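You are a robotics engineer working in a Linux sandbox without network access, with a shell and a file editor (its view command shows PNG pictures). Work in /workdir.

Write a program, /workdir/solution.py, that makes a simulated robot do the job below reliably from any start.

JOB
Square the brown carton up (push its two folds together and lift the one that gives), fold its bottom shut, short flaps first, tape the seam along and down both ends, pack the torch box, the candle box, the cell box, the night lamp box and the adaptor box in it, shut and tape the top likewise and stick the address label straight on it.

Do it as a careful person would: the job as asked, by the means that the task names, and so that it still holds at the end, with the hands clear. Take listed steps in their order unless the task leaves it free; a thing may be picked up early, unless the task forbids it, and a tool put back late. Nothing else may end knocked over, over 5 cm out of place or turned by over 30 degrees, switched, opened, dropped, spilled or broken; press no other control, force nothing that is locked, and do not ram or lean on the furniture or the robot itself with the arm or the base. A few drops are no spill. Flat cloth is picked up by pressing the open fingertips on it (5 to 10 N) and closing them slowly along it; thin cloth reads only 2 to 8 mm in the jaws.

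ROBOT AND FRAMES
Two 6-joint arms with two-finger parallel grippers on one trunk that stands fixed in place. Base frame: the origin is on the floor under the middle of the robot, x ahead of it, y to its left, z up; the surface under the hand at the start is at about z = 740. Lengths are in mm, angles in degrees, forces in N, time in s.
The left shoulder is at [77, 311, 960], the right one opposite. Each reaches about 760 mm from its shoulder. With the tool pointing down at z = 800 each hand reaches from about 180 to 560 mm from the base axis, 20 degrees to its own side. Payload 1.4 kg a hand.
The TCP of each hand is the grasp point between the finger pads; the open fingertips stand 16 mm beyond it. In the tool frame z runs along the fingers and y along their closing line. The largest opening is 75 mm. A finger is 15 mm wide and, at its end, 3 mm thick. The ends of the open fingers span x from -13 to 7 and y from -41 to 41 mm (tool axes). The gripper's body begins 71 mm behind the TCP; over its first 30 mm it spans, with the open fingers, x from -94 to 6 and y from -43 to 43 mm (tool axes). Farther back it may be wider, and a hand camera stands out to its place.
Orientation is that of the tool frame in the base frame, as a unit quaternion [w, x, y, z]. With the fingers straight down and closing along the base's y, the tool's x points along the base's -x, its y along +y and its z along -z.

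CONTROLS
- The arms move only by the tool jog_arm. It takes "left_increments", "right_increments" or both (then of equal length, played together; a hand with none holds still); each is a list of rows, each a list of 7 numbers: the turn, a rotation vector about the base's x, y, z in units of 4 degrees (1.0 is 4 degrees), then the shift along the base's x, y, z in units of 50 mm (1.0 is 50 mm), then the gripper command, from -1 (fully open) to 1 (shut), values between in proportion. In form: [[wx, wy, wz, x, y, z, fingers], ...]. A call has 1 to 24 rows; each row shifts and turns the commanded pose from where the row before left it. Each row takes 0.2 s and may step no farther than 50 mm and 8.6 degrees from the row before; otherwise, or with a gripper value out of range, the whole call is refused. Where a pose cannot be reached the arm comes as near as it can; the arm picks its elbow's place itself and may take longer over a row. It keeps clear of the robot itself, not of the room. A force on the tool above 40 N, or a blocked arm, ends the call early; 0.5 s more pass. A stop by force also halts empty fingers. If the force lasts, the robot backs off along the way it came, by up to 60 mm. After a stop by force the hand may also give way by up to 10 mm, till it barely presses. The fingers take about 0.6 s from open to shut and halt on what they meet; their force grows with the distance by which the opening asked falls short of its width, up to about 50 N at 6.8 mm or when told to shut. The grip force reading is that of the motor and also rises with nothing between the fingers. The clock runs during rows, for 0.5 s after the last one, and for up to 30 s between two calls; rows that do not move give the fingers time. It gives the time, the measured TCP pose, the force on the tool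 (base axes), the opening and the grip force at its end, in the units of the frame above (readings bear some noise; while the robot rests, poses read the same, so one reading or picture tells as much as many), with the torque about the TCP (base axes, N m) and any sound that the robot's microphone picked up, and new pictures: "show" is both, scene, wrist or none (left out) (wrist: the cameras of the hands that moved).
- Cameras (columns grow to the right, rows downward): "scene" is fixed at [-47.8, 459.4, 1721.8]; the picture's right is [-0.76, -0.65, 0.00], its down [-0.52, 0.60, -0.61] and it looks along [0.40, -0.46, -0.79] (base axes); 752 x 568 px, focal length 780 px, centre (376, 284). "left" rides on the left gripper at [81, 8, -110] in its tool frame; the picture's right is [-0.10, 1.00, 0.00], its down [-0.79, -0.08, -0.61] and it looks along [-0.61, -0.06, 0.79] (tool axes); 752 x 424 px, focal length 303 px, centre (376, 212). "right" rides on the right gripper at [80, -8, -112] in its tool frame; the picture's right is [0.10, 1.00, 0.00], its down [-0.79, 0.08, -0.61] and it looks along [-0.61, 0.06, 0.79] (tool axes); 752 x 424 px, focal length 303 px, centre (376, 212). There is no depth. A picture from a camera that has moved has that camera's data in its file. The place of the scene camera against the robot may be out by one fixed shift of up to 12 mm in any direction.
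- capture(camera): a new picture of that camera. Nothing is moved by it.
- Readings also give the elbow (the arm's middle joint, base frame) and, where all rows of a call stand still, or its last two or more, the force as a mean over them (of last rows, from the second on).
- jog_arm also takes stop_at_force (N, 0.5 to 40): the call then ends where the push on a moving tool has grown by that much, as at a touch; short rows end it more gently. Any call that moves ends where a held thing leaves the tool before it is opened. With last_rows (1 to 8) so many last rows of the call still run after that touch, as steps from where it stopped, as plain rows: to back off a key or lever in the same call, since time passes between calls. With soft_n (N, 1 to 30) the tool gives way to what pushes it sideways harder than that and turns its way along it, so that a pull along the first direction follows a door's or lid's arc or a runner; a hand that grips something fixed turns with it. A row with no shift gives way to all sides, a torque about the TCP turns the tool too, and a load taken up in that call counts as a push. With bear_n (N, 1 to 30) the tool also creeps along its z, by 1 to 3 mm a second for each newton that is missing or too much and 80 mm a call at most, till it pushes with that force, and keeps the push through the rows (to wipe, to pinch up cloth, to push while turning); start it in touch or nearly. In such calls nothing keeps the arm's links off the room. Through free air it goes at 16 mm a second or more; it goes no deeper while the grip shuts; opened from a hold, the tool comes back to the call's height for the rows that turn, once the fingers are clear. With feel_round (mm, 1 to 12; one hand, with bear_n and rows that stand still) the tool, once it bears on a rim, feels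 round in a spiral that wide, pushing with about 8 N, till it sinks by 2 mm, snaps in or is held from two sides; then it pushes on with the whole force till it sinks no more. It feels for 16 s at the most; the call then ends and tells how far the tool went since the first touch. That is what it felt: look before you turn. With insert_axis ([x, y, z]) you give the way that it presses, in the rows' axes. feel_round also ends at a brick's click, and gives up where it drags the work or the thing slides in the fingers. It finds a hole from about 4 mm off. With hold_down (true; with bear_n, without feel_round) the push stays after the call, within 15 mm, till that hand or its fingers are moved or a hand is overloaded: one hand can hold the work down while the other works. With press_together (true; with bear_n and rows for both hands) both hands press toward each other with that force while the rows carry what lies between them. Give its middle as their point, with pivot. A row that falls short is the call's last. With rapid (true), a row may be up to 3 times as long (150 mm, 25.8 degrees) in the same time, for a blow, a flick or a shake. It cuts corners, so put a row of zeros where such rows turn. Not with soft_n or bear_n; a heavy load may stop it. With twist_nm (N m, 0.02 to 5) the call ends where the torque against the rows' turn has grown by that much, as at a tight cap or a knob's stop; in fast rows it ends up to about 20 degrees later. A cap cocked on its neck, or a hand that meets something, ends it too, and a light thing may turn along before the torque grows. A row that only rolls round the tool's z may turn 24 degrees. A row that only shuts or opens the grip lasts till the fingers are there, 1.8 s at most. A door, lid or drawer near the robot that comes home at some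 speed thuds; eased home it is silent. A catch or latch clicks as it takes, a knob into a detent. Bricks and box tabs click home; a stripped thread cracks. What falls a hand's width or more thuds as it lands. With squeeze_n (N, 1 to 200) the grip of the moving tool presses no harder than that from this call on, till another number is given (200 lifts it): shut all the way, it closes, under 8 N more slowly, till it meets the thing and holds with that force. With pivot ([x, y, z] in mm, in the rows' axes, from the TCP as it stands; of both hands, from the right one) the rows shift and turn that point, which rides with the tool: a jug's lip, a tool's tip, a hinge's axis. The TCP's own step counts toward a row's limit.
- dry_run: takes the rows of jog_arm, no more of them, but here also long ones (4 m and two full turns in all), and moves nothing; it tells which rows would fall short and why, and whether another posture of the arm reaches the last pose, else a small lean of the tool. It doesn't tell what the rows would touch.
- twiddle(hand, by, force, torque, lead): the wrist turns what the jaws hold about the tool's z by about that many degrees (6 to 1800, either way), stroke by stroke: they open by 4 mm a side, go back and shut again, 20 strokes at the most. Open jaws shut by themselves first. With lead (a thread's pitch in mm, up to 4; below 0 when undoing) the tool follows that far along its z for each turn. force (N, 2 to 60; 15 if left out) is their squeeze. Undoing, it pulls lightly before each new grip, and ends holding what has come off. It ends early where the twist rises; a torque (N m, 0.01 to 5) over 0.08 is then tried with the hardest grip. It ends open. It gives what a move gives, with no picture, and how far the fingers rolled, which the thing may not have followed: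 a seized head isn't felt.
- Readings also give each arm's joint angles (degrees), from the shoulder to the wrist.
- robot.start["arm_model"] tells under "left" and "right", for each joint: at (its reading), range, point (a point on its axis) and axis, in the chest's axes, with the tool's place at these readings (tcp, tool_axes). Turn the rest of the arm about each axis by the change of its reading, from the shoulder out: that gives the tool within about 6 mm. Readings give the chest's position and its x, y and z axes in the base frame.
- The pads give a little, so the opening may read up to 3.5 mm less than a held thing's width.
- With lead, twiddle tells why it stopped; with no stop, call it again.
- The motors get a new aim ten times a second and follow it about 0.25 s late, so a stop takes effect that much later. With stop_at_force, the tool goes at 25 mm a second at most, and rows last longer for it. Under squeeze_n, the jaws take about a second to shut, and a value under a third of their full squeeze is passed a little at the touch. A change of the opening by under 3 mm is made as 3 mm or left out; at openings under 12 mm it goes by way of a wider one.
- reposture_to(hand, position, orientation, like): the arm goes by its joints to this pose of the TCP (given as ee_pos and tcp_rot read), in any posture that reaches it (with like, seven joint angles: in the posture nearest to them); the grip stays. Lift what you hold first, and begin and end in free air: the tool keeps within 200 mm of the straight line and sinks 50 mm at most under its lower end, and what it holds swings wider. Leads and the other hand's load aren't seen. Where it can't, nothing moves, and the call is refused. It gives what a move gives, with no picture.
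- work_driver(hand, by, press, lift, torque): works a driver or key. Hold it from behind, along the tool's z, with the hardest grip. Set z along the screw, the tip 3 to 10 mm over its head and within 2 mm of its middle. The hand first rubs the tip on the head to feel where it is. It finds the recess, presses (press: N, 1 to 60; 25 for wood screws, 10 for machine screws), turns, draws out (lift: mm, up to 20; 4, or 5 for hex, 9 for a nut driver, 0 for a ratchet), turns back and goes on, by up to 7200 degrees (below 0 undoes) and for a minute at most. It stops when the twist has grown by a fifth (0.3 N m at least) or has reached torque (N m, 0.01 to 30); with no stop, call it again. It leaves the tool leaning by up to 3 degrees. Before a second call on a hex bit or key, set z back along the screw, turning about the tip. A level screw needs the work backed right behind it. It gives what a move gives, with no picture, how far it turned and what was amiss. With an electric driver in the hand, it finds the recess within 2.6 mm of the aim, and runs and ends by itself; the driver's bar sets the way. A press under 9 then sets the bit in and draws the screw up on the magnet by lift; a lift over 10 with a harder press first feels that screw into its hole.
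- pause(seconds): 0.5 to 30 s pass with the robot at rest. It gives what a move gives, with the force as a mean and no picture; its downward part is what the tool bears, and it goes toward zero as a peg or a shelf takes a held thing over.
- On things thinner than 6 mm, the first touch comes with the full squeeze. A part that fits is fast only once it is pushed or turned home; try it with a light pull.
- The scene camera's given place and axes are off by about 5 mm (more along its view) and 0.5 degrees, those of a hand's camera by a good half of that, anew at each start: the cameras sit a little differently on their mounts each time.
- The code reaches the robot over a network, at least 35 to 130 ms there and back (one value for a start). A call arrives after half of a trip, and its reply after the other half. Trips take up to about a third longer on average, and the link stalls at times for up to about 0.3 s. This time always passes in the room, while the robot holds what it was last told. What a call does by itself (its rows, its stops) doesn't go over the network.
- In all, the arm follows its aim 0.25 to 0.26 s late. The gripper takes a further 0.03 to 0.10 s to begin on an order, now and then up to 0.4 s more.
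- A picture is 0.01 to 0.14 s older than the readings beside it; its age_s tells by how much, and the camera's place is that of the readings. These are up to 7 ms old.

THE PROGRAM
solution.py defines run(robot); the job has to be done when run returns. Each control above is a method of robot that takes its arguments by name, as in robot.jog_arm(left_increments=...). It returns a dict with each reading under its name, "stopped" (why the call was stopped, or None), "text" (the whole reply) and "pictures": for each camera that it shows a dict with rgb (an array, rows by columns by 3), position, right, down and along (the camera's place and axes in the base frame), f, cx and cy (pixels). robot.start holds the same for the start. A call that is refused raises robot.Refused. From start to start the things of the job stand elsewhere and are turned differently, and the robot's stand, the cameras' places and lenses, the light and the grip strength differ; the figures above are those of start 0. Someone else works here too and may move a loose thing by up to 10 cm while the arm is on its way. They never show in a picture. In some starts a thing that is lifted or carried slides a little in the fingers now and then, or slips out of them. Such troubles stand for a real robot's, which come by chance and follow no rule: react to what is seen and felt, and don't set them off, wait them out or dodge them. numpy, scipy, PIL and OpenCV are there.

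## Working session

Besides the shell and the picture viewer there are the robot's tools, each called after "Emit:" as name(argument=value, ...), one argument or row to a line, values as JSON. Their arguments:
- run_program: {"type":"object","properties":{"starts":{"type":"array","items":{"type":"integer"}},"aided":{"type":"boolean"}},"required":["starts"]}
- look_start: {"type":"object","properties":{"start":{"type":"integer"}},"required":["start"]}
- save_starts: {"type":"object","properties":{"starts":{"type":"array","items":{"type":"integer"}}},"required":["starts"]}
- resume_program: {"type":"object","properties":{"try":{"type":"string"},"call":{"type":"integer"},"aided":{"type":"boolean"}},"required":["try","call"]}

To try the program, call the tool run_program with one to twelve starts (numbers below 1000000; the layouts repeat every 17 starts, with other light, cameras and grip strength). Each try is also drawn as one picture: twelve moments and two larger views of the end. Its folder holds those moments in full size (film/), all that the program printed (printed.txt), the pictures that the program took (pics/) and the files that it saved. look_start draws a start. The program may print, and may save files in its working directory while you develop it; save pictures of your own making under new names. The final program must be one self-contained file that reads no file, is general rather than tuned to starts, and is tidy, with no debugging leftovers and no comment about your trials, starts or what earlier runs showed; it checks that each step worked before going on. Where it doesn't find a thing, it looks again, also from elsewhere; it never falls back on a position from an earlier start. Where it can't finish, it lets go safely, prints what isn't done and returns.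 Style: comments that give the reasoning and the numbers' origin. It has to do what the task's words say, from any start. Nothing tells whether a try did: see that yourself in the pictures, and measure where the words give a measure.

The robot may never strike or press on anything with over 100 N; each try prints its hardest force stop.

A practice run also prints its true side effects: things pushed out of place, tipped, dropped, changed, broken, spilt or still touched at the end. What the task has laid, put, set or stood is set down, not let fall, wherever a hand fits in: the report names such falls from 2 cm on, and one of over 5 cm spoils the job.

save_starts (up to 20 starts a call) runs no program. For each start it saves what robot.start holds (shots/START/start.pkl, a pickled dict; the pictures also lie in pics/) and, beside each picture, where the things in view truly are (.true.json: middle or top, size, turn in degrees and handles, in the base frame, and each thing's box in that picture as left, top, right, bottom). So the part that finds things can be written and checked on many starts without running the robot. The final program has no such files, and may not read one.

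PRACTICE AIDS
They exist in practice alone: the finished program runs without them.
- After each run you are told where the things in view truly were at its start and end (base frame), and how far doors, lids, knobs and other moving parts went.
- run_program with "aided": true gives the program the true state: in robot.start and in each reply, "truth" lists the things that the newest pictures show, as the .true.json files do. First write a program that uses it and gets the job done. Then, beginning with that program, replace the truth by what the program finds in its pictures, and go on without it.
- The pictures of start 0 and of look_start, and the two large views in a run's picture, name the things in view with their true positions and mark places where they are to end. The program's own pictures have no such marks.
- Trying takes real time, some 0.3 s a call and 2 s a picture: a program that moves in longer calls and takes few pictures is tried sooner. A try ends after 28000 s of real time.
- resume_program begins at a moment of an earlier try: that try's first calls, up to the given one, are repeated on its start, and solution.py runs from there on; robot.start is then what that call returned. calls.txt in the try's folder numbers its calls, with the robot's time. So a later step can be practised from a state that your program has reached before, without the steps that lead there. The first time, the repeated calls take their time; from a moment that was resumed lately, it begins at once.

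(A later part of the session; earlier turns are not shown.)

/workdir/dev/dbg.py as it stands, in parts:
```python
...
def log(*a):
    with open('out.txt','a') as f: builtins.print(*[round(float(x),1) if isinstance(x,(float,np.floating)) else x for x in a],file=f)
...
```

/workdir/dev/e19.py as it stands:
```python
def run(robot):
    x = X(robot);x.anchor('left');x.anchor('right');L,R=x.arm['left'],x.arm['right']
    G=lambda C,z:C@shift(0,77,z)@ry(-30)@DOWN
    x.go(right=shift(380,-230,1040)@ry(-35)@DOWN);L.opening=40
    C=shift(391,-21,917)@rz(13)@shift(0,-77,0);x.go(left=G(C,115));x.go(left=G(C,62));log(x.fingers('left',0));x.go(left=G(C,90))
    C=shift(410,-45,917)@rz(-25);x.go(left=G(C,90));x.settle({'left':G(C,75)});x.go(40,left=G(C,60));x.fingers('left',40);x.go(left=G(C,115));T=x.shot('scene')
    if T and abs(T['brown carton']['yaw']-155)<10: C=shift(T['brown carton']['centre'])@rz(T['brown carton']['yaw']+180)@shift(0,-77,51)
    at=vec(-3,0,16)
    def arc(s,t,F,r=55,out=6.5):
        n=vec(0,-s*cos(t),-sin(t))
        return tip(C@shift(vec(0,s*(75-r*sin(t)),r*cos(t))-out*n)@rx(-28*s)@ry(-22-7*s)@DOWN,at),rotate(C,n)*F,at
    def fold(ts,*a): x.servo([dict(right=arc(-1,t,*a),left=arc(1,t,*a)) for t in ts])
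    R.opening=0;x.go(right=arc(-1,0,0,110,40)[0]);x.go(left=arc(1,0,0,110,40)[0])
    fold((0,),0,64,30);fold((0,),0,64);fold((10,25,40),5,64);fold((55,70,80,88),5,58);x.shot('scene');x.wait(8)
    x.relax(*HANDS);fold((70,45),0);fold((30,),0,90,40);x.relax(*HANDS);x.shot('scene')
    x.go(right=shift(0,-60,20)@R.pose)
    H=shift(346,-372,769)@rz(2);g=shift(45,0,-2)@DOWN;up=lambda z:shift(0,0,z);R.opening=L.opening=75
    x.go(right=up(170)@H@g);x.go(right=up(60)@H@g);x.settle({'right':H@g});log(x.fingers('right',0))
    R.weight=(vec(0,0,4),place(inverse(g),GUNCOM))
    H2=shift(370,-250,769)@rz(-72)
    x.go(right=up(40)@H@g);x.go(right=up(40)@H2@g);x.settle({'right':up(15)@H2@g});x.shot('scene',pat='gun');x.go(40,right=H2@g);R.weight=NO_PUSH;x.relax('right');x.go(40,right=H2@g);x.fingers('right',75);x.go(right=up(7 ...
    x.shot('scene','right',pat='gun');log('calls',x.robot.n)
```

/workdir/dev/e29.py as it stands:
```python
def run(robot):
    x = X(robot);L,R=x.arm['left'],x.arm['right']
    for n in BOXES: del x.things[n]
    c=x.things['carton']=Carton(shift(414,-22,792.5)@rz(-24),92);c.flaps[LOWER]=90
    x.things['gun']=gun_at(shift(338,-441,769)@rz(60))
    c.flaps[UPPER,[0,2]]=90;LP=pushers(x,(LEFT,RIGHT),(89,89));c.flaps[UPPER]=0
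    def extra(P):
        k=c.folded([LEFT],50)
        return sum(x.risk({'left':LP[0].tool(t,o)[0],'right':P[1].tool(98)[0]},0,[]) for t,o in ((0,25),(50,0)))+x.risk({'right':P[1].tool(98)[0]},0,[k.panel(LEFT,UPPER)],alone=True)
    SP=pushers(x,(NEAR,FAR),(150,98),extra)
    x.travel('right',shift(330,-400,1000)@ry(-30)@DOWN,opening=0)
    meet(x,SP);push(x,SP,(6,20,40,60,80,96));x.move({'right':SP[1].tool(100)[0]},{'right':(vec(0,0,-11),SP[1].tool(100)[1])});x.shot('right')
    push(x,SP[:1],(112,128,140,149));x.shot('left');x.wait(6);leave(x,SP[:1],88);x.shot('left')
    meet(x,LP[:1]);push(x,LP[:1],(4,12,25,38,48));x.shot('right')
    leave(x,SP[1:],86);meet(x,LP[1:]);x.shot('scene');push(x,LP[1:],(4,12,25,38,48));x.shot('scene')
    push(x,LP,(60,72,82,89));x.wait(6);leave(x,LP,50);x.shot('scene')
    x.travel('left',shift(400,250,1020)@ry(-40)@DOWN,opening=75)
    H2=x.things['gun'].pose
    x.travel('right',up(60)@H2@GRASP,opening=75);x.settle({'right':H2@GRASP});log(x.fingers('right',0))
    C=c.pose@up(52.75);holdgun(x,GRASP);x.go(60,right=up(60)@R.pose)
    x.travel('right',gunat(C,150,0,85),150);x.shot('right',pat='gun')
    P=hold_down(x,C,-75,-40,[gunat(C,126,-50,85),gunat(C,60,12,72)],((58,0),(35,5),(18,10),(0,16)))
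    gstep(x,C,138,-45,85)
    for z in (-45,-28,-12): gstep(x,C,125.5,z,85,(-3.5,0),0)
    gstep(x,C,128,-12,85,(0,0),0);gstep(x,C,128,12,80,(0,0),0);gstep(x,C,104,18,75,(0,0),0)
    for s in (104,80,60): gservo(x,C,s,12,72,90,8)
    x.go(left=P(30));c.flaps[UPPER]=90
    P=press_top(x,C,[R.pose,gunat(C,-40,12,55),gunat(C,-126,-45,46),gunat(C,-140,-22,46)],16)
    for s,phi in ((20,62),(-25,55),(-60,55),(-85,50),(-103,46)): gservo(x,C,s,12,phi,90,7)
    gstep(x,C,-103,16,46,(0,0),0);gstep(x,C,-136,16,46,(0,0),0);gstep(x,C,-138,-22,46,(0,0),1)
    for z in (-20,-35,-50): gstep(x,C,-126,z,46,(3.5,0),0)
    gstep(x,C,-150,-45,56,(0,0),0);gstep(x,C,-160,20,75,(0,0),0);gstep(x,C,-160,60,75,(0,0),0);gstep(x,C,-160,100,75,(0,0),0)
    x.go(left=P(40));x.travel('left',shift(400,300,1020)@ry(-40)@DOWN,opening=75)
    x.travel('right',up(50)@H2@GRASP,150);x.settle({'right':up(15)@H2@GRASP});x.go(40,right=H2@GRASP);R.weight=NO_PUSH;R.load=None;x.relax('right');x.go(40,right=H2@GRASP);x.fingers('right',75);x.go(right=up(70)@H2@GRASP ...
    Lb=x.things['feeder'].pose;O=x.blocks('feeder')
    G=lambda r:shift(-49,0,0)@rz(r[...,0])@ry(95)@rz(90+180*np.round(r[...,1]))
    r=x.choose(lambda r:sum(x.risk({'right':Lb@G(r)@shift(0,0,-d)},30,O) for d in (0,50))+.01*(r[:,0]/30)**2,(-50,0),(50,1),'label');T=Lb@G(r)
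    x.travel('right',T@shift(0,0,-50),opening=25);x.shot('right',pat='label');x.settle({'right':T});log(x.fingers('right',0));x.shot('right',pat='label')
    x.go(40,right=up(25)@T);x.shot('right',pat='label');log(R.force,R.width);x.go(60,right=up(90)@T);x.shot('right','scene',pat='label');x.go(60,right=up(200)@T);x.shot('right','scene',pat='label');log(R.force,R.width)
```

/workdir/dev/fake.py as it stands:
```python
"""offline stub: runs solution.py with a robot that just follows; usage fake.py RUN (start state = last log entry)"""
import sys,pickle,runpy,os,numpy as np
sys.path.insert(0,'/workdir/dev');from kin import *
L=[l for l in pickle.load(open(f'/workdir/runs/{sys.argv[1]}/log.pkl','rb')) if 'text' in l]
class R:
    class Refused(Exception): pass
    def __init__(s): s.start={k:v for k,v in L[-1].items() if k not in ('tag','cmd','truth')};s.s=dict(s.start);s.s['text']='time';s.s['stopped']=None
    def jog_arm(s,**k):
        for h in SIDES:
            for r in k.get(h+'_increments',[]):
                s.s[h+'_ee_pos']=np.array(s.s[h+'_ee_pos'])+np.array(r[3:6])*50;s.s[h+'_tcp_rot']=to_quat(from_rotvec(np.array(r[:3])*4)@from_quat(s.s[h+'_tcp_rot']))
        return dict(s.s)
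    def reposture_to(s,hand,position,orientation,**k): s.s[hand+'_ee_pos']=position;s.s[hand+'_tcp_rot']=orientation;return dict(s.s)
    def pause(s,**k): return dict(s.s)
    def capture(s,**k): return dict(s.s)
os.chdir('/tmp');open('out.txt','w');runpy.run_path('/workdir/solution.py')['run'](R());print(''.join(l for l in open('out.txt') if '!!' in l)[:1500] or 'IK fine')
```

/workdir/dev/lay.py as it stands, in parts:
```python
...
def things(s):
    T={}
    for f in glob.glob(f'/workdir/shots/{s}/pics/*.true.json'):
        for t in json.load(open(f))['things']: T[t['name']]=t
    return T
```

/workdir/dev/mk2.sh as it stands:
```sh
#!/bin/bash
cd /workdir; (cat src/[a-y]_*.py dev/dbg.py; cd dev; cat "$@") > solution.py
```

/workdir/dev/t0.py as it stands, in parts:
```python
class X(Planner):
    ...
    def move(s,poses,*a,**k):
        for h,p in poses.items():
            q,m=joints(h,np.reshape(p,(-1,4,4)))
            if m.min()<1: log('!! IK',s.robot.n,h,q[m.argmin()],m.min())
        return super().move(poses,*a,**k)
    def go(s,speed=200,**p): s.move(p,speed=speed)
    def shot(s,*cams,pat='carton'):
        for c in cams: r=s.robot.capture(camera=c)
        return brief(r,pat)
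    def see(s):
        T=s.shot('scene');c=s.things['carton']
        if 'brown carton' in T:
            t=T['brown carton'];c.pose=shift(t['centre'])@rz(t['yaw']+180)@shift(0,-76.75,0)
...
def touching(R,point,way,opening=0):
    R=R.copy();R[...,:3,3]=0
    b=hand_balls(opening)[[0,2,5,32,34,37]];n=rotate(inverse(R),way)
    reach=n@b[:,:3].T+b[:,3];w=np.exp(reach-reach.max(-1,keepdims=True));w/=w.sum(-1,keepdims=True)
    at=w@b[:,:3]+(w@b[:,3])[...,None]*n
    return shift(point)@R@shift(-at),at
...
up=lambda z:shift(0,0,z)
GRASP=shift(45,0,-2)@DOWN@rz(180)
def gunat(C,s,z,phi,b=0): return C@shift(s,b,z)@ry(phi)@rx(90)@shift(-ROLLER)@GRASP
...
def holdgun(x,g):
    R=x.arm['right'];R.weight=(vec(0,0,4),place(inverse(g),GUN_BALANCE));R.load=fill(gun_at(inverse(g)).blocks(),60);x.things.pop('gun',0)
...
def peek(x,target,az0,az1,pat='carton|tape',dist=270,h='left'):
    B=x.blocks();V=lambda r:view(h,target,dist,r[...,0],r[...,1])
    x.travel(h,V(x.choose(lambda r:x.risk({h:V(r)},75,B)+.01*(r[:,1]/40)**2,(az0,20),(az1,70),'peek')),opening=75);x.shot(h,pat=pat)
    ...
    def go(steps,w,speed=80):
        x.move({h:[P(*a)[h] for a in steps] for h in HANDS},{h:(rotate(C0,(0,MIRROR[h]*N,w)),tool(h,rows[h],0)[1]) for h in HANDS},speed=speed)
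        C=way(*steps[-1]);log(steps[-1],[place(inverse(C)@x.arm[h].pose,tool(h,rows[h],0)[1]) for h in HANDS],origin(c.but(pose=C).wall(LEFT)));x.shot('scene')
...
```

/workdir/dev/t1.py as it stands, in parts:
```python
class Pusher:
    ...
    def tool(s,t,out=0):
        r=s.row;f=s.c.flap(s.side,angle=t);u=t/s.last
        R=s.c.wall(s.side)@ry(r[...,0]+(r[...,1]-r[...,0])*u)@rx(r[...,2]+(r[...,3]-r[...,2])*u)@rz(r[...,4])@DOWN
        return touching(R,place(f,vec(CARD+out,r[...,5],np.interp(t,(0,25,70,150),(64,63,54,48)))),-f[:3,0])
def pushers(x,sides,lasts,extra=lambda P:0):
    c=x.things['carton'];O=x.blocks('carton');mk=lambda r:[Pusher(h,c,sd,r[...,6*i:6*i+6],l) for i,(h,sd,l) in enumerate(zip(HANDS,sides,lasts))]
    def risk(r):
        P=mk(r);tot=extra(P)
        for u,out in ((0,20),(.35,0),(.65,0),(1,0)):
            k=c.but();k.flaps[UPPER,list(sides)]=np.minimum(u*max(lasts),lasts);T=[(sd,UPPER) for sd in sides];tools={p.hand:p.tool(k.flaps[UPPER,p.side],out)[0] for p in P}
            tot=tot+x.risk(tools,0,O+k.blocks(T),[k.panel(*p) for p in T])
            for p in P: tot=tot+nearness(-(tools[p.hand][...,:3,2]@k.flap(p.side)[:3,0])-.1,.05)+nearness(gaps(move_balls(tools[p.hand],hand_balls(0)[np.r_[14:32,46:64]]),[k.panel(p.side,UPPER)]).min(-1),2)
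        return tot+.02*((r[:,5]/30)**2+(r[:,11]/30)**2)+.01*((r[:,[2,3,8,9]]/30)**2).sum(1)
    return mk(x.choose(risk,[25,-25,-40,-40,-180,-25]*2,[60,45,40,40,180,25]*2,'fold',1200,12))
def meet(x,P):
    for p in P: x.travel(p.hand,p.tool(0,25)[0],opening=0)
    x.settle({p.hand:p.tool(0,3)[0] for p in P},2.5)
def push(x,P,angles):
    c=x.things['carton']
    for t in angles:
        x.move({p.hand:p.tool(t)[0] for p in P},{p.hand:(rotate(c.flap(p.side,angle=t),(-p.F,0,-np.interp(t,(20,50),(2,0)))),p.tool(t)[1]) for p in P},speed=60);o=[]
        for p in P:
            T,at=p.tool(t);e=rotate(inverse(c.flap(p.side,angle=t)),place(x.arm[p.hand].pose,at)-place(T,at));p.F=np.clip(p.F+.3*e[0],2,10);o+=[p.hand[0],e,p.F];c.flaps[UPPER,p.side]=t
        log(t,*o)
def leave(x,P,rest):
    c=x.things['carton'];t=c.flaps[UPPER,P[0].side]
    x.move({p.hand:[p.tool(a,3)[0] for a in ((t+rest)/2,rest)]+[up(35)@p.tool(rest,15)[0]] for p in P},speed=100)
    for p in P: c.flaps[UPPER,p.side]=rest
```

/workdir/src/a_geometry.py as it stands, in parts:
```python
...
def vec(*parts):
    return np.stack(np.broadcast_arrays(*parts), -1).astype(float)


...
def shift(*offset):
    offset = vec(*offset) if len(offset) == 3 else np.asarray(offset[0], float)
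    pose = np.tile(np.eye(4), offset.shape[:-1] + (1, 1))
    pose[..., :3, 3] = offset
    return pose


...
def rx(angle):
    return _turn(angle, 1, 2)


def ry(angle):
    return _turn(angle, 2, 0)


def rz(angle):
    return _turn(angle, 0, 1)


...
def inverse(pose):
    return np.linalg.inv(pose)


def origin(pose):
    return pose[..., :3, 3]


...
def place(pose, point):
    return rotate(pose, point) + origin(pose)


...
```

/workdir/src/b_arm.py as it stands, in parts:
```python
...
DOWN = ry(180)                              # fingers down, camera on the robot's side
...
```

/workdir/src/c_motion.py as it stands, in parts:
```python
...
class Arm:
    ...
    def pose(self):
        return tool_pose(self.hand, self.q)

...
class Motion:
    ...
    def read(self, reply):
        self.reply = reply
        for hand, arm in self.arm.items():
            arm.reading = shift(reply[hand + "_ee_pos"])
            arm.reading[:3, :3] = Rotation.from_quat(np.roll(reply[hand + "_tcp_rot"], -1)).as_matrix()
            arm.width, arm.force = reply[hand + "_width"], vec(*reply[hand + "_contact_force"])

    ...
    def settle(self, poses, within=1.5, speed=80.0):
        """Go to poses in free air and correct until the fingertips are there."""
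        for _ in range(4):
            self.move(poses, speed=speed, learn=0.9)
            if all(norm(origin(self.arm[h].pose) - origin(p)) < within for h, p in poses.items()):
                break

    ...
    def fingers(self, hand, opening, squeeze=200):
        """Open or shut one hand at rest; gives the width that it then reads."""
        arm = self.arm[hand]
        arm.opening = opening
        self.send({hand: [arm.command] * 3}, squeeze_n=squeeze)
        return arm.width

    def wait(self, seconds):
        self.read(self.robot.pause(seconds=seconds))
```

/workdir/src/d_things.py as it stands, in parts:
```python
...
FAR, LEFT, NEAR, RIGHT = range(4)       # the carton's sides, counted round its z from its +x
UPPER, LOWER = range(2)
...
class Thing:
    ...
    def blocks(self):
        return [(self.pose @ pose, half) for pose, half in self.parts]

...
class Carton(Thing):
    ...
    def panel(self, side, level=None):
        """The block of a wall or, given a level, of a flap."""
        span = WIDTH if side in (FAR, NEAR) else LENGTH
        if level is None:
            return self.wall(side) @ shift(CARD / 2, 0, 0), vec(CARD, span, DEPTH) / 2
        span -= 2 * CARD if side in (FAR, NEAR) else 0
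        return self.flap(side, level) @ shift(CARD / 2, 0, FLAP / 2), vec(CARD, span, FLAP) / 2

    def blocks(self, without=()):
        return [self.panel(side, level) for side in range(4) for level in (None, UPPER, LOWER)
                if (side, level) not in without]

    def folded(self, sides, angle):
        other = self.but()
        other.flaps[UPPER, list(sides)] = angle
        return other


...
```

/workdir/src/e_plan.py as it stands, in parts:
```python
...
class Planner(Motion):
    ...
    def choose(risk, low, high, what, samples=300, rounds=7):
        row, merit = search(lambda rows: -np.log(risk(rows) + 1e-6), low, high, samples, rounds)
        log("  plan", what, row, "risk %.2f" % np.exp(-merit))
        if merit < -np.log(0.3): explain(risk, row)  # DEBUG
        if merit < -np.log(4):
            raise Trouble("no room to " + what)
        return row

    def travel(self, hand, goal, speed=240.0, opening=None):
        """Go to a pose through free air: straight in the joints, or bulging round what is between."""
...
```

```bash
cd /workdir; python - <<'E'
s=open('dev/t1.py').read()
s=s.replace("def pushers(x,sides,lasts,extra=lambda P:0):","def pushers(x,sides,lasts,extra=lambda P:0,ys=(0,0)):")
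s=s.replace("return tot+.02*((r[:,5]/30)**2+(r[:,11]/30)**2)","return tot")
s=s.replace("[25,-25,-40,-40,-180,-25]*2,[60,45,40,40,180,25]*2","[v for y in ys for v in (25,-25,-40,-40,-180,y-3)],[v for y in ys for v in (60,45,40,40,180,y+3)]")
open('dev/t1.py','w').write(s)
s=open('dev/e29.py').read()
a=s.index("    c.flaps[UPPER,[0,2]]=90");b=s.index("    x.travel('left',shift(400,250")
s=s[:a]+'''    c.flaps[UPPER,[0,2]]=90;LP=pushers(x,(LEFT,RIGHT),(89,89),ys=(-30,20));c.flaps[UPPER]=0
    def extra(P):
        return sum(x.risk({'left':LP[0].tool(t,o)[0],'right':P[1].tool(98)[0]},0,[])+x.risk({'right':P[1].tool(98)[0]},0,[c.folded([LEFT],t).panel(LEFT,UPPER)],alone=True) for t,o in ((0,25),(60,0),(89,0)))
    SP=pushers(x,(NEAR,FAR),(150,98),extra,ys=(20,-24))
    x.travel('right',shift(330,-400,1000)@ry(-30)@DOWN,opening=0)
    def bear(p,t,F):
        for f in (F/2,F): x.move({p.hand:p.tool(t)[0]},{p.hand:(vec(0,0,-f),p.tool(t)[1])},speed=50)
        log('bear',place(inverse(c.pose)@x.arm[p.hand].pose,p.tool(t)[1]),x.arm[p.hand].force)
    meet(x,SP);push(x,SP,(6,20,40,60,80,96));bear(SP[1],100,25);x.shot('right')
    push(x,SP[:1],(112,128,140,149));x.wait(6);leave(x,SP[:1],88);x.shot('left')
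    meet(x,LP[:1]);push(x,LP[:1],(4,12,25,38));x.shot('right');push(x,LP[:1],(50,62,75,86));bear(LP[0],90,22);x.shot('left')
    leave(x,SP[1:],86);meet(x,LP[1:]);x.shot('scene');push(x,LP[1:],(4,12,25,38));x.shot('scene')
    push(x,LP[1:],(50,62,75,89));x.shot('left');x.wait(6);leave(x,LP,50);x.shot('scene')
'''+s[b:]
s=s.replace("    H2=x.things['gun'].pose\n","    H2=x.things['gun'].pose;x.see()\n")
a=s.index("    x.travel('right',up(50)@H2@GRASP,150)")
s=s[:a]+"    H2=shift(346,-420,769)@rz(35)\n"+s[a:]
a=s.index("    G=lambda r:shift(-49")
s=s[:a]+'''    x.see();C=c.pose@up(52.75)
    G=lambda r:shift(-43,0,0)@rz(r[...,0])@ry(90+r[...,2])@rz(90+180*np.round(r[...,1]))@shift(0,0,-16)
    r=x.choose(lambda r:sum(x.risk({'right':P@G(r)@shift(0,0,-d)},20,O,alone=True) for d in (0,40) for P in (Lb,C@up(20)))+.01*(r[:,0]/30)**2+.03*(r[:,2]/15)**2,(-45,0,0),(45,1,30),'label');g=G(r);T=Lb@g
    x.travel('right',Lb@shift(-45,0,0)@g,opening=30);x.settle({'right':Lb@shift(-25,0,0)@g});x.settle({'right':T});log(x.fingers('right',0))
    x.go(40,right=up(25)@T);x.go(80,right=up(130)@T);x.shot('right',pat='label')
    x.travel('right',C@shift(15,0,95)@g,150);x.settle({'right':C@shift(15,0,75)@g});peek(x,origin(C),-130,-60,'label|carton')
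    for ds,z in ((8,50),(0,30),(-4,20)): x.go(40,right=C@shift(ds,0,z)@g);x.shot('left',pat='label')
    Q=lambda r,s,z,b=0:touching(C@rx(-r[...,0])@ry(-r[...,1])@rz(r[...,2])@DOWN,place(C,(s,b,z)),(0,0,-1.))
    r=x.choose(lambda r:sum(x.risk({'left':Q(r,s,0)[0]},0,x.blocks('carton'),c.blocks()) for s in (0,40))+.02*(r[:,0]**2+r[:,1]**2)/900,(0,-30,-150),(50,45,150),'dab')
    def dab(s,b=0,F=6):
        x.go(120,left=Q(r,s,18,b)[0]);x.move({'left':Q(r,s,0,b)[0]},speed=50);x.move({'left':Q(r,s,0,b)[0]},{'left':(vec(0,0,-F),Q(r,s,0)[1])})
    x.travel('left',Q(r,25,35)[0],opening=0);dab(25);x.shot('left',pat='label')
    x.fingers('right',16);x.shot('right',pat='label')
    for d in (-12,-25,-50): x.go(30,right=C@shift(d,0,20)@g);log(R.force,place(inverse(C)@R.pose@inverse(g),(0,0,0)));x.shot('right',pat='label')
    x.go(right=C@shift(-60,-60,90)@g);x.shot('right',pat='label');x.go(left=Q(r,25,18)[0])
    for s in (0,-25,-48): dab(s);x.go(120,left=Q(r,s,18)[0]);x.shot('right',pat='label')
    peek(x,origin(C),-130,-60,'label|carton')
'''
open('dev/e30.py','w').write(s)
E
dev/mk2.sh t0.py t1.py e30.py; timeout 280 python dev/fake.py 034_start5; grep -E 'plan|why' /tmp/out.txt | grep -v 'move the'
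```

```text
!! IK 113 right [-22.6  24.9 123.5  31.6  90.  122.4] -4.4
!! IK 114 right [-22.6  24.9 123.5  31.6  90.  122.4] -4.4
!! IK 115 right [-22.6  24.9 123.5  31.6  90.  122.4] -4.4
!! IK 116 right [-22.6  24.9 123.5  31.6  90.  122.4] -4.4
!! IK 117 right [-22.6  27.4 124.2  28.4  90.  122.4] -4.4
!! IK 118 right [-22.6  27.4 124.2  28.4  90.  122.4] -4.4
!! IK 120 right [-22.6  17.1 119.   43.9  90.  122.4] -4.4

  plan fold [  49.1   44.4  -13.3   -6.9 -138.9  -27.    50.2   44.6   -2.1   -1.5 -143.3   18. ] risk 0.02
  plan fold [ 29.8  10.3  17.6  23.  153.2  21.6  25.   26.   40.   26.2 104.2 -22.1] risk 2.04
     why | | | | | | | | pair1 | | | | | | | palm3 | | palm3
  plan hold [-75.  -17.9  27. ] risk 0.01
  plan press [ 80.   43.8  22.6 -27.4] risk 0.90
     why | | | | | | joint2 | | joint4
  plan label [24.6  0.9 21. ] risk 0.12
  plan peek [-99.3  20. ] risk 0.00
  plan dab [20.3  5.3 44.2] risk 0.02
  plan peek [-77.4  20. ] risk 0.00
```

```bash
cd /workdir; sed -i '/H2=shift(346,-420,769)/d; s/ys=(-30,20)/ys=(-12,10)/; s/ys=(20,-24)/ys=(20,-20)/' dev/e30.py; dev/mk2.sh t0.py t1.py e30.py; timeout 280 python dev/fake.py 034_start5; grep -E 'plan|why' /tmp/out.txt | grep -v 'move the'
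```

```text
IK fine
  plan fold [  38.    45.   -10.5   -5.2 -154.7  -10.6   51.1   31.6   -3.1   -0.9   89.8    7. ] risk 0.00
  plan fold [ 31.8   7.2  -4.2   7.9 179.8  21.   25.   25.5  40.   25.5  98.1 -20.9] risk 0.76
     why | | | | | | | | pair11 | | | joint4 | | | | palm9 | | palm8
  plan hold [-75.  -17.9  27. ] risk 0.01
  plan press [ 80.   43.8  22.6 -27.4] risk 0.90
     why | | | | | | joint2 | | joint4
  plan label [22.4  0.8 25.9] risk 0.14
  plan peek [-100.8   20. ] risk 0.00
  plan dab [27.9  3.8 47. ] risk 0.03
  plan peek [-77.4  20. ] risk 0.00
```

Emit:
resume_program(
  try="034_start5",
  call=334,
  aided=true,
)

```text
start 5: the program crashed; ended at 644 s after 61 calls; force stops 0; side effects: parcel gun is still touched; picture: runs/036_start5/film.png
truly, at the start (base frame, mm): brown carton middle [410.0, 35.0, 742.0], turned -90.0 degrees; torch box middle [402.0, 399.0, 759.0], turned -8.0 degrees; brown carton inside top [365.0, 35.0, 818.0], turned -90.0 degrees; candle box middle [284.0, 288.0, 755.0], turned 93.0 degrees; cell box middle [648.0, 256.0, 752.0], turned -21.0 degrees; night lamp box middle [490.0, 240.0, 760.0], turned -4.0 degrees; adaptor box middle [606.0, 55.0, 760.0], turned -100.0 degrees; address label middle [630.0, -210.0, 815.0], turned -90.0 degrees; brown carton back bottom flap middle [321.0, -115.0, 751.0], turned to 0.0 degrees (shut 90.0, open 0.0); brown carton front bottom flap middle [321.0, 35.0, 742.0], turned to 0.0 degrees (shut 90.0, open 0.0); brown carton left bottom flap middle [325.0, 70.0, 748.0], turned to 0.0 degrees (shut 90.0, open 0.0); brown carton back wall middle [410.0, -115.0, 751.0], turned to 178.0 degrees (shut 90.0, open 0.0); brown carton left wall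 middle [410.0, 70.0, 748.0], turned to 2.0 degrees (shut 90.0, open 0.0); brown carton back top flap middle [499.0, -115.0, 751.0], turned to 0.0 degrees (shut 90.0, open 0.0); brown carton front top flap middle [499.0, 35.0, 742.0], turned to 0.0 degrees (shut 90.0, open 0.0); brown carton left top flap middle [495.0, 70.0, 748.0], turned to 0.0 degrees (shut 90.0, open 0.0)
truly, at the end (base frame, mm): brown carton middle [440.0, 49.0, 792.0], turned -24.0 degrees; cell box middle [627.0, 257.0, 752.0], turned -21.0 degrees; night lamp box middle [402.0, -55.0, 803.0], turned -22.0 degrees; adaptor box middle [627.0, 46.0, 760.0], turned -104.0 degrees; address label middle [630.0, -210.0, 815.0], turned -90.0 degrees; red tape gun middle [368.0, -352.0, 822.0], turned 59.0 degrees; brown carton front top flap middle [427.0, 21.0, 866.0], turned to 53.2 degrees (shut 90.0, open 0.0); brown carton left top flap middle [344.0, 8.0, 840.0], turned to 88.6 degrees (shut 90.0, open 0.0); brown carton back wall middle [383.0, -94.0, 792.0], turned to 92.0 degrees (shut 90.0, open 0.0); brown carton left wall middle [309.0, 22.0, 792.0], turned to 88.0 degrees (shut 90.0, open 0.0); brown carton back top flap middle [395.0, -67.0, 868.0], turned to 49.7 degrees (shut 90.0, open 0.0); label feeder middle [656.0, -210.0, 777.0], turned -90.0 degrees; brown carton right top flap middle [478.0, -53.0, 840.0], turned to 88.5 degrees (shut 90.0, open 0.0); leaking battery middle [375.0, 530.0, 771.0], turned -90.0 degrees; scrap tray middle [525.0, 515.0, 755.0], turned -93.0 degrees
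truly, parts that move: brown carton back bottom flap turns from 90 (shut) to 0 (open) degrees: 0 at the start, 0 to 90.3 on the way, 90 at the end; brown carton front bottom flap turns from 90 (shut) to 0 (open) degrees: 0 at the start, 0 to 90 on the way, 90 at the end; brown carton left bottom flap turns from 90 (shut) to 0 (open) degrees: 0 at the start, 0 to 0 on the way, 0 at the end; brown carton back wall turns from 90 (shut) to 0 (open) degrees: 178 at the start, 92 to 178 on the way, 92 at the end; brown carton left wall turns from 90 (shut) to 0 (open) degrees: 2 at the start, 2 to 88 on the way, 88 at the end; brown carton back top flap turns from 90 (shut) to 0 (open) degrees: 0 at the start, -0.6 to 87.1 on the way, 49.7 at the end; brown carton front top flap turns from 90 (shut) to 0 (open) degrees: 0 at the start, 0 to 90.3 on the way, 53.2 at the end; brown carton left top flap turns from 90 (shut) to 0 (open) degrees: 0 at the start, -0.1 to 146.1 on the way, 88.6 at the end
Traceback (most recent call last):
  File "solution.py", line 863, in run
    x.travel('right',gunat(C,150,0,85),150);x.shot('right',pat='gun')
    ~~~~~~~~^^^^^^^^^^^^^^^^^^^^^^^^^^^^^^^
  File "solution.py", line 597, in travel
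    bulge = self.choose(lambda b: 0.15 * (risks(b) / bearable)[:, 1:-1].max(-1)
  File "solution.py", line 569, in choose
    raise Trouble("no room to " + what)
<run_path>.Trouble: no room to move the arm
```

```bash
cd /workdir; grep -vE 'plan |why' runs/036_start5/out.txt | cut -c1-170 | sed 's/ tilt 90//; s/brown carton//; s/label feeder.*//'; ls runs/036_start5/pics | grep png | tr '\n' ' '
```

```text
6 l [-2.   0.4 -2.3] 3.4 r [-6.6 -4.4 -9.8] 2.0
20 l [  7.3  -3.5 -11.9] 5.6 r [  6.2  -4.4 -12.7] 3.9
40 l [  7.8  -2.8 -22.5] 7.9 r [ 10.3  -3.9 -13.1] 7.0
60 l [ -1.8  -2.8 -20.4] 7.4 r [-6.5 -4.1 -8.1] 5.0
80 l [ -2.9  -3.1 -24.3] 6.5 r [-1.5 -3.2 -6.7] 4.6
96 l [ -7.1  -3.  -23.4] 4.4 r [-2.1 -3.3 -5.8] 4.0
bear [ 65.9 -27.   32.6] [ 2.3  0.5 21.5]
   T :[440, 50, 792] yaw -24.0 bbf=90.2 btf=-0.6 ftf=0.9 ltf=105.8 lw=88.0 rtf=100.2 rw=88.0
112 l [ -6.5  -2.2 -15.3] 2.4
128 l [-0.   0.8 -5.2] 2.4
140 l [ 3.6  2.1 -2.4] 3.5
149 l [-2.8 -0.9 -1.7] 2.7
   T :[440, 50, 792] yaw -24.0 bbf=90.1 btf=-0.6 ftf=0.9 ltf=87.0 lw=88.0 rbf=89.7 rtf=100.4 rw=88.0
4 l [-2.4  2.6 -0.2] 3.3
12 l [ 3.6  0.8 -5. ] 4.4
25 l [ 10.5  -0.5 -11.6] 7.5
38 l [  9.8   0.2 -20. ] 10.0
   T :[440, 50, 792] yaw -24.0 bbf=90.0 btf=-0.6 fbf=90.0 ftf=23.0 ltf=87.2 rbf=89.7 rtf=100.5 rw=88.0
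50 l [ -1.    1.8 -20.3] 9.7
62 l [  2.6   2.6 -21.5] 10.0
75 l [ -1.2   2.7 -21.2] 9.6
86 l [ -3.6   2.3 -21.4] 8.6
bear [ 4.2 46.3 49. ] [-0.2  4.4 24.5]
   T :[440, 50, 792] yaw -24.0 bbf=90.0 btf=-0.6 ftf=90.3 ltf=90.0 lw=88.0 rtf=100.4 rw=88.0
   T :[440, 50, 792] yaw -24.0 btf=-0.6 ftf=90.3 ltf=90.0 lw=88.0 rtf=90.0 rw=88.0
4 r [-1.6 -1.3 -4.8] 3.5
12 r [  2.   -0.8 -10.6] 4.1
25 r [  5.6  -2.5 -21.4] 5.8
38 r [  5.2  -2.7 -28.9] 7.4
   T :[440, 50, 792] yaw -24.0 btf=19.6 ftf=90.3 ltf=90.0 lw=88.0 rtf=90.0 rw=88.0
50 r [  1.3  -3.4 -28.5] 7.7
62 r [ -2.3  -4.1 -25.9] 7.1
75 r [ -5.   -4.3 -23.6] 5.5
89 r [ -4.7  -4.4 -19.5] 4.1
   T :[440, 50, 792] yaw -24.0 btf=87.0 ftf=90.3 ltf=90.0 lw=88.0 rtf=90.0 rw=88.0
   T :[440, 49, 792] yaw -24.0 btf=49.7 ftf=53.2 ltf=88.6 lw=88.0 rtf=88.5 rw=88.0
   T :[440, 49, 792] yaw -24.0 btf=49.7 ftf=53.2 ltf=88.6 lw=88.0 rtf=88.5 rw=88.0
21.8
396_scene.png 412_right.png 420_left.png 428_right.png 435_left.png 439_scene.png 444_scene.png 449_left.png 452_scene.png 454_scene.png 
```

```bash
cd /workdir; python - <<'E'
s=open('dev/e30.py').read()
a=s.index("    c.flaps[UPPER,[0,2]]=90");b=s.index("    P=hold_down")
s=s[:a]+'''    c.flaps[UPPER]=(88,53,88,50);H2=x.things['gun'].pose;c.pose=shift(440,49,792.5)@rz(-24)@shift(2,-76.75,0)
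    C=c.pose@up(52.75);holdgun(x,GRASP);x.go(80,right=up(60)@R.pose)
    x.travel('right',gunat(C,150,70,85),150);x.go(right=gunat(C,150,0,85));x.shot('right',pat='gun')
'''+s[b:]
s=s.replace("x.see();C=c.pose@up(52.75)","T=x.shot('scene')\n    if 'brown carton' in T: t=T['brown carton'];c.pose=shift(t['centre'])@rz(t['yaw'])@shift(2,-76.75,0);C=c.pose@up(52.75)")
open('dev/e31.py','w').write(s)
E
dev/mk2.sh t0.py t1.py e31.py; timeout 280 python dev/fake.py 036_start5; grep -E 'plan|why' /tmp/out.txt
```

```text
IK fine
  plan move the arm [ 0.7 -7.9 -6.5  3.9  2.2  7.2] risk 0.02
  plan hold [-75.  -18.2  27. ] risk 0.01
  plan press [ 80.   44.   21.7 -28.5] risk 0.98
     why | | | | | | joint2 | | joint4
  plan move the arm [-11.7  -8.7   8.8  15.8  -0.8   8.6] risk 0.06
  plan move the arm [ -0.2 -12.2  -4.6  10.9  -3.9   6.5] risk 0.03
  plan label [22.5  0.9 25.9] risk 0.14
  plan move the arm [ -1.7  -9.4  -3.1  -5.1 -12.5  -0.7] risk 0.03
  plan peek [-99.  20.] risk 0.00
  plan dab [ 4.4  6.5 74.9] risk 0.01
  plan peek [-77.9  20. ] risk 0.00
  plan move the arm [-2.8 -5.5 -2.4 -4.2 -3.3  3.9] risk 0.01
```

Emit:
resume_program(
  try="036_start5",
  call=61,
  aided=true,
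)

```text
start 5: the program crashed; ended at 209 s after 56 calls; force stops 1, the hardest at 42 N; side effects: none; picture: runs/037_start5/film.png
truly, at the start (base frame, mm): brown carton middle [410.0, 35.0, 742.0], turned -90.0 degrees; torch box middle [402.0, 399.0, 759.0], turned -8.0 degrees; brown carton inside top [365.0, 35.0, 818.0], turned -90.0 degrees; candle box middle [284.0, 288.0, 755.0], turned 93.0 degrees; cell box middle [648.0, 256.0, 752.0], turned -21.0 degrees; night lamp box middle [490.0, 240.0, 760.0], turned -4.0 degrees; adaptor box middle [606.0, 55.0, 760.0], turned -100.0 degrees; address label middle [630.0, -210.0, 815.0], turned -90.0 degrees; brown carton back bottom flap middle [321.0, -115.0, 751.0], turned to 0.0 degrees (shut 90.0, open 0.0); brown carton front bottom flap middle [321.0, 35.0, 742.0], turned to 0.0 degrees (shut 90.0, open 0.0); brown carton left bottom flap middle [325.0, 70.0, 748.0], turned to 0.0 degrees (shut 90.0, open 0.0); brown carton back wall middle [410.0, -115.0, 751.0], turned to 178.0 degrees (shut 90.0, open 0.0); brown carton left wall middle [410.0, 70.0, 748.0], turned to 2.0 degrees (shut 90.0, open 0.0); brown carton back top flap middle [499.0, -115.0, 751.0], turned to 0.0 degrees (shut 90.0, open 0.0); brown carton front top flap middle [499.0, 35.0, 742.0], turned to 0.0 degrees (shut 90.0, open 0.0); brown carton left top flap middle [495.0, 70.0, 748.0], turned to 0.0 degrees (shut 90.0, open 0.0)
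truly, at the end (base frame, mm): brown carton middle [381.0, 94.0, 866.0], turned -96.0 degrees; torch box middle [402.0, 399.0, 759.0], turned -8.0 degrees; candle box middle [284.0, 288.0, 755.0], turned 93.0 degrees; cell box middle [648.0, 256.0, 752.0], turned -21.0 degrees; night lamp box middle [490.0, 240.0, 760.0], turned -4.0 degrees; adaptor box middle [606.0, 55.0, 760.0], turned -100.0 degrees; address label middle [630.0, -210.0, 815.0], turned -90.0 degrees; red tape gun middle [438.0, -350.0, 769.0], turned 1.0 degrees; brown carton left bottom flap middle [463.0, 156.0, 916.0], turned to 85.2 degrees (shut 90.0, open 0.0); brown carton left wall middle [469.0, 194.0, 866.0], turned to 87.4 degrees (shut 90.0, open 0.0); brown carton front bottom flap middle [361.0, 96.0, 950.0], turned to -31.7 degrees (shut 90.0, open 0.0); brown carton left top flap middle [468.0, 193.0, 782.0], turned to 1.2 degrees (shut 90.0, open 0.0); brown carton back bottom flap middle [537.0, 71.0, 955.0], turned to -6.6 degrees (shut 90.0, open 0.0); brown carton back wall middle [533.0, 71.0, 866.0], turned to 92.6 degrees (shut 90.0, open 0.0); brown carton right bottom flap middle [450.0, 9.0, 911.0], turned to 94.1 degrees (shut 90.0, open 0.0); brown carton front top flap middle [381.0, 94.0, 778.0], turned to 1.0 degrees (shut 90.0, open 0.0)
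truly, parts that move: brown carton back bottom flap turns from 90 (shut) to 0 (open) degrees: 0 at the start, -19.5 to 1.4 on the way, -6.6 at the end; brown carton front bottom flap turns from 90 (shut) to 0 (open) degrees: 0 at the start, -49.8 to 33 on the way, -31.7 at the end; brown carton left bottom flap turns from 90 (shut) to 0 (open) degrees: 0 at the start, -0.3 to 145.1 on the way, 85.2 at the end; brown carton back wall turns from 90 (shut) to 0 (open) degrees: 178 at the start, 45 to 178 on the way, 92.6 at the end; brown carton left wall turns from 90 (shut) to 0 (open) degrees: 2 at the start, 2 to 135 on the way, 87.4 at the end; brown carton back top flap turns from 90 (shut) to 0 (open) degrees: 0 at the start, 0 to 13 on the way, 1.6 at the end; brown carton front top flap turns from 90 (shut) to 0 (open) degrees: 0 at the start, -0.7 to 2.6 on the way, 1 at the end; brown carton left top flap turns from 90 (shut) to 0 (open) degrees: 0 at the start, -5.1 to 1.2 on the way, 1.2 at the end
Traceback (most recent call last):
  File "solution.py", line 866, in run
    r=x.choose(lambda r:sum(x.risk({'right':P@G(r)@shift(0,0,-d)},20,O,alone=True) for d in (0,40) for P in (Lb,C@up(20)))+.01*(r[:,0]/30)**2+.03*(r[:,2]/15)**2,(-45,0,0),(45,1,30),'label');g=G(r);T=Lb@g
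  File "solution.py", line 569, in choose
    raise Trouble("no room to " + what)
<run_path>.Trouble: no room to label
```

```bash
cd /workdir; grep -vE 'plan |why' runs/037_start5/out.txt | cut -c1-170 | sed 's/ tilt 90//; s/brown carton//; s/label feeder.*//'; ls runs/037_start5/pics | grep png | tr '\n' ' '
```

```text
   T 
hold 35 [-76.4   2.2  43. ] [ 0.4  0.  15.7]
hold 18 [-70.3   3.2  36.1] [-1.   1.  22.2]
hold 0 [-78.    3.6   4.9] [ 0.2  1.7 24.5]
14 (138, -45, 85) roller [138.8   2.4 -36.4] phi 84 ax [-0.1 -0.7] F [-0.9 -1.1  1.6] 0.0
15 (126, -45, 85) roller [ 76.5  -8.  -56.7] phi 93 ax [4.2 1.9] F [ 1.5  1.6 -0.6] 0.0
16 (126, -28, 85) roller [ 74.5 -10.2 -43.7] phi 94 ax [4.1 2.3] F [ 0.3 -0.9 -1.4] 0.0
17 (126, -12, 85) roller [ 76.   -9.2 -29.2] phi 94 ax [4.  2.2] F [-0.2 -0.6 -1.6] 0.0
18 (128, -12, 85) roller [129.5   1.4 -13. ] phi 85 ax [ 0.3 -0.3] F [0.9 1.1 0. ] 0.0
19 (128, 12, 80) roller [132.9   1.6  10.6] phi 79 ax [ 0.1 -0.4] F [ 1.3  0.6 -0.7] 0.0
20 (104, 18, 75) roller [108.9   1.8  18. ] phi 74 ax [ 0.4 -0.5] F [2.8 1.5 0.6] 0.0
21 (104, 12, 72) roller [ 41.6 -32.8 -43.2] phi 85 ax [2.6 7.3] F [1.7 0.1 3.4] 0.0
22 (80, 12, 72) roller [ 64.1 -35.1 -41.5] phi 78 ax [-1.8  7.3] F [3.6 2.7 0.2] 0.0
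23 (60, 12, 72) roller [ 49.7 -35.2 -40.6] phi 77 ax [-2.7  7.1] F [2.5 1.  1.4] 0.0
  >> 27 stopped in row 7 (left hand): the force on the tool passed its limit at 42 N (the readings are from after the stop); the commanded pose is now the measured one
ENDED stopped in row 7 (left hand): the force on the tool passed its limit at 42 N (the readings are from after the stop); the commanded pose is now the measured one []
29 (20, 12, 62) roller [ 49.5 -44.1 -27.5] phi 65 ax [-8.9  5.6] F [ 5.4 -0.5  2. ] 0.0
30 (-25, 12, 55) roller [-15.2 -32.1 -22.2] phi 60 ax [-5.9  4.1] F [6.7 1.1 4.7] 0.0
31 (-60, 12, 55) roller [-63.8 -40.5 -37.9] phi 61 ax [-3.2  7. ] F [5.6 2.4 1.6] 0.0
32 (-85, 12, 50) roller [-68.  -41.3 -27. ] phi 54 ax [-6.4  5.7] F [ 6.3 -1.2  4.1] 0.0
33 (-103, 12, 46) roller [-121.9  -28.   -39.5] phi 51 ax [1.4 6.5] F [-0.1 -0.7  2.1] 0.0
34 (-103, 16, 46) roller [-82.3   4.8  28.1] phi 44 ax [-1.4 -3.4] F [-0.2 -0.6 -2.2] 0.0
35 (-136, 16, 46) roller [-112.2   -0.7   22.4] phi 44 ax [-1.9 -2.2] F [ 0.9 -1.6  0.9] 0.0
36 (-138, -22, 46) roller [-114.4   -0.9  -15.5] phi 44 ax [-1.9 -2.4] F [ 0.5 -0.2  2.2] 0.0
37 (-126, -20, 46) roller [-98.  -11.7 -10.7] phi 42 ax [-3.8  0.3] F [-1.1 -1.6  0. ] 0.0
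38 (-126, -35, 46) roller [-98.6 -12.3 -30.6] phi 42 ax [-3.6  0.8] F [0.2 0.6 3.3] 0.0
39 (-126, -50, 46) roller [-98.  -13.1 -46.7] phi 42 ax [-3.7  0.9] F [-0.   0.3  1.3] 0.0
40 (-150, -45, 56) roller [-152.2    1.3  -39.9] phi 57 ax [-0.7 -0.5] F [ 1.  -2.  -1.2] 0.0
41 (-160, 20, 75) roller [-164.8   -2.    33.1] phi 76 ax [-0.9 -0.3] F [-0.7 -0.9 -2.2] 0.0
42 (-160, 60, 75) roller [-163.    -3.7   74. ] phi 76 ax [-0.8 -0.4] F [-1.2 -0.8 -0.7] 0.0
43 (-160, 100, 75) roller [-162.9   -5.3  106.8] phi 76 ax [-0.8  0.4] F [-0.1 -1.2 -2.4] 0.0
   T :[381, 94, 866] yaw -96.0 bbf=-6.6 fbf=-31.7 ftf=1.0 lbf=85.2 ltf=1.2 lw=87.4 rbf=94.1
   T :[381, 94, 866] yaw -96.0 bbf=-6.6 fbf=-31.7 ftf=1.0 lbf=85.2 ltf=1.2 lw=87.4 rbf=94.1
086_right.png 142_scene.png 143_scene.png 
```

```bash
cd /workdir; tail -3 runs/036_start5/calls.txt | cut -c1-200
```

```text
393 640.4 s jog_arm
394 641.9 s jog_arm
395 643.9 s jog_arm
```

Emit:
resume_program(
  try="036_start5",
  call=395,
  aided=true,
)

```text
start 5: the program ran to its end; ended at 792 s after 108 calls; force stops 0; side effects: none; picture: runs/038_start5/film.png
truly, at the start (base frame, mm): brown carton middle [410.0, 35.0, 742.0], turned -90.0 degrees; torch box middle [402.0, 399.0, 759.0], turned -8.0 degrees; brown carton inside top [365.0, 35.0, 818.0], turned -90.0 degrees; candle box middle [284.0, 288.0, 755.0], turned 93.0 degrees; cell box middle [648.0, 256.0, 752.0], turned -21.0 degrees; night lamp box middle [490.0, 240.0, 760.0], turned -4.0 degrees; adaptor box middle [606.0, 55.0, 760.0], turned -100.0 degrees; address label middle [630.0, -210.0, 815.0], turned -90.0 degrees; brown carton back bottom flap middle [321.0, -115.0, 751.0], turned to 0.0 degrees (shut 90.0, open 0.0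); brown carton front bottom flap middle [321.0, 35.0, 742.0], turned to 0.0 degrees (shut 90.0, open 0.0); brown carton left bottom flap middle [325.0, 70.0, 748.0], turned to 0.0 degrees (shut 90.0, open 0.0); brown carton back wall middle [410.0, -115.0, 751.0], turned to 178.0 degrees (shut 90.0, open 0.0); brown carton left wall middle [410.0, 70.0, 748.0], turned to 2.0 degrees (shut 90.0, open 0.0); brown carton back top flap middle [499.0, -115.0, 751.0], turned to 0.0 degrees (shut 90.0, open 0.0); brown carton front top flap middle [499.0, 35.0, 742.0], turned to 0.0 degrees (shut 90.0, open 0.0); brown carton left top flap middle [495.0, 70.0, 748.0], turned to 0.0 degrees (shut 90.0, open 0.0)
truly, at the end (base frame, mm): brown carton middle [441.0, 76.0, 792.0], turned -23.0 degrees; cell box middle [627.0, 257.0, 752.0], turned -21.0 degrees; adaptor box middle [627.0, 46.0, 760.0], turned -104.0 degrees; address label middle [630.0, -210.0, 815.0], turned -90.0 degrees; brown carton front top flap middle [427.0, 41.0, 843.0], turned to 90.2 degrees (shut 90.0, open 0.0); brown carton left top flap middle [347.0, 34.0, 839.0], turned to 89.9 degrees (shut 90.0, open 0.0); brown carton back top flap middle [402.0, -32.0, 843.0], turned to 90.2 degrees (shut 90.0, open 0.0); brown carton left wall middle [311.0, 47.0, 792.0], turned to 88.0 degrees (shut 90.0, open 0.0); brown carton back wall middle [387.0, -68.0, 792.0], turned to 92.0 degrees (shut 90.0, open 0.0); brown carton right wall middle [518.0, -39.0, 792.0], turned to 88.0 degrees (shut 90.0, open 0.0); red tape gun middle [369.0, -350.0, 769.0], turned 59.0 degrees; carton leaflet middle [804.0, 120.0, 873.0], turned -90.0 degrees; leaking battery middle [375.0, 530.0, 771.0], turned -90.0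 degrees
truly, parts that move: brown carton back bottom flap turns from 90 (shut) to 0 (open) degrees: 0 at the start, 0 to 90.3 on the way, 90 at the end; brown carton front bottom flap turns from 90 (shut) to 0 (open) degrees: 0 at the start, 0 to 0 on the way, 0 at the end; brown carton left bottom flap turns from 90 (shut) to 0 (open) degrees: 0 at the start, 0 to 89.7 on the way, 89.7 at the end; brown carton back wall turns from 90 (shut) to 0 (open) degrees: 178 at the start, 92 to 178 on the way, 92 at the end; brown carton left wall turns from 90 (shut) to 0 (open) degrees: 2 at the start, 2 to 88 on the way, 88 at the end; brown carton back top flap turns from 90 (shut) to 0 (open) degrees: 0 at the start, -0.6 to 90.3 on the way, 90.2 at the end; brown carton front top flap turns from 90 (shut) to 0 (open) degrees: 0 at the start, 0 to 90.3 on the way, 90.2 at the end; brown carton left top flap turns from 90 (shut) to 0 (open) degrees: 0 at the start, -0.1 to 146.1 on the way, 89.9 at the end
```

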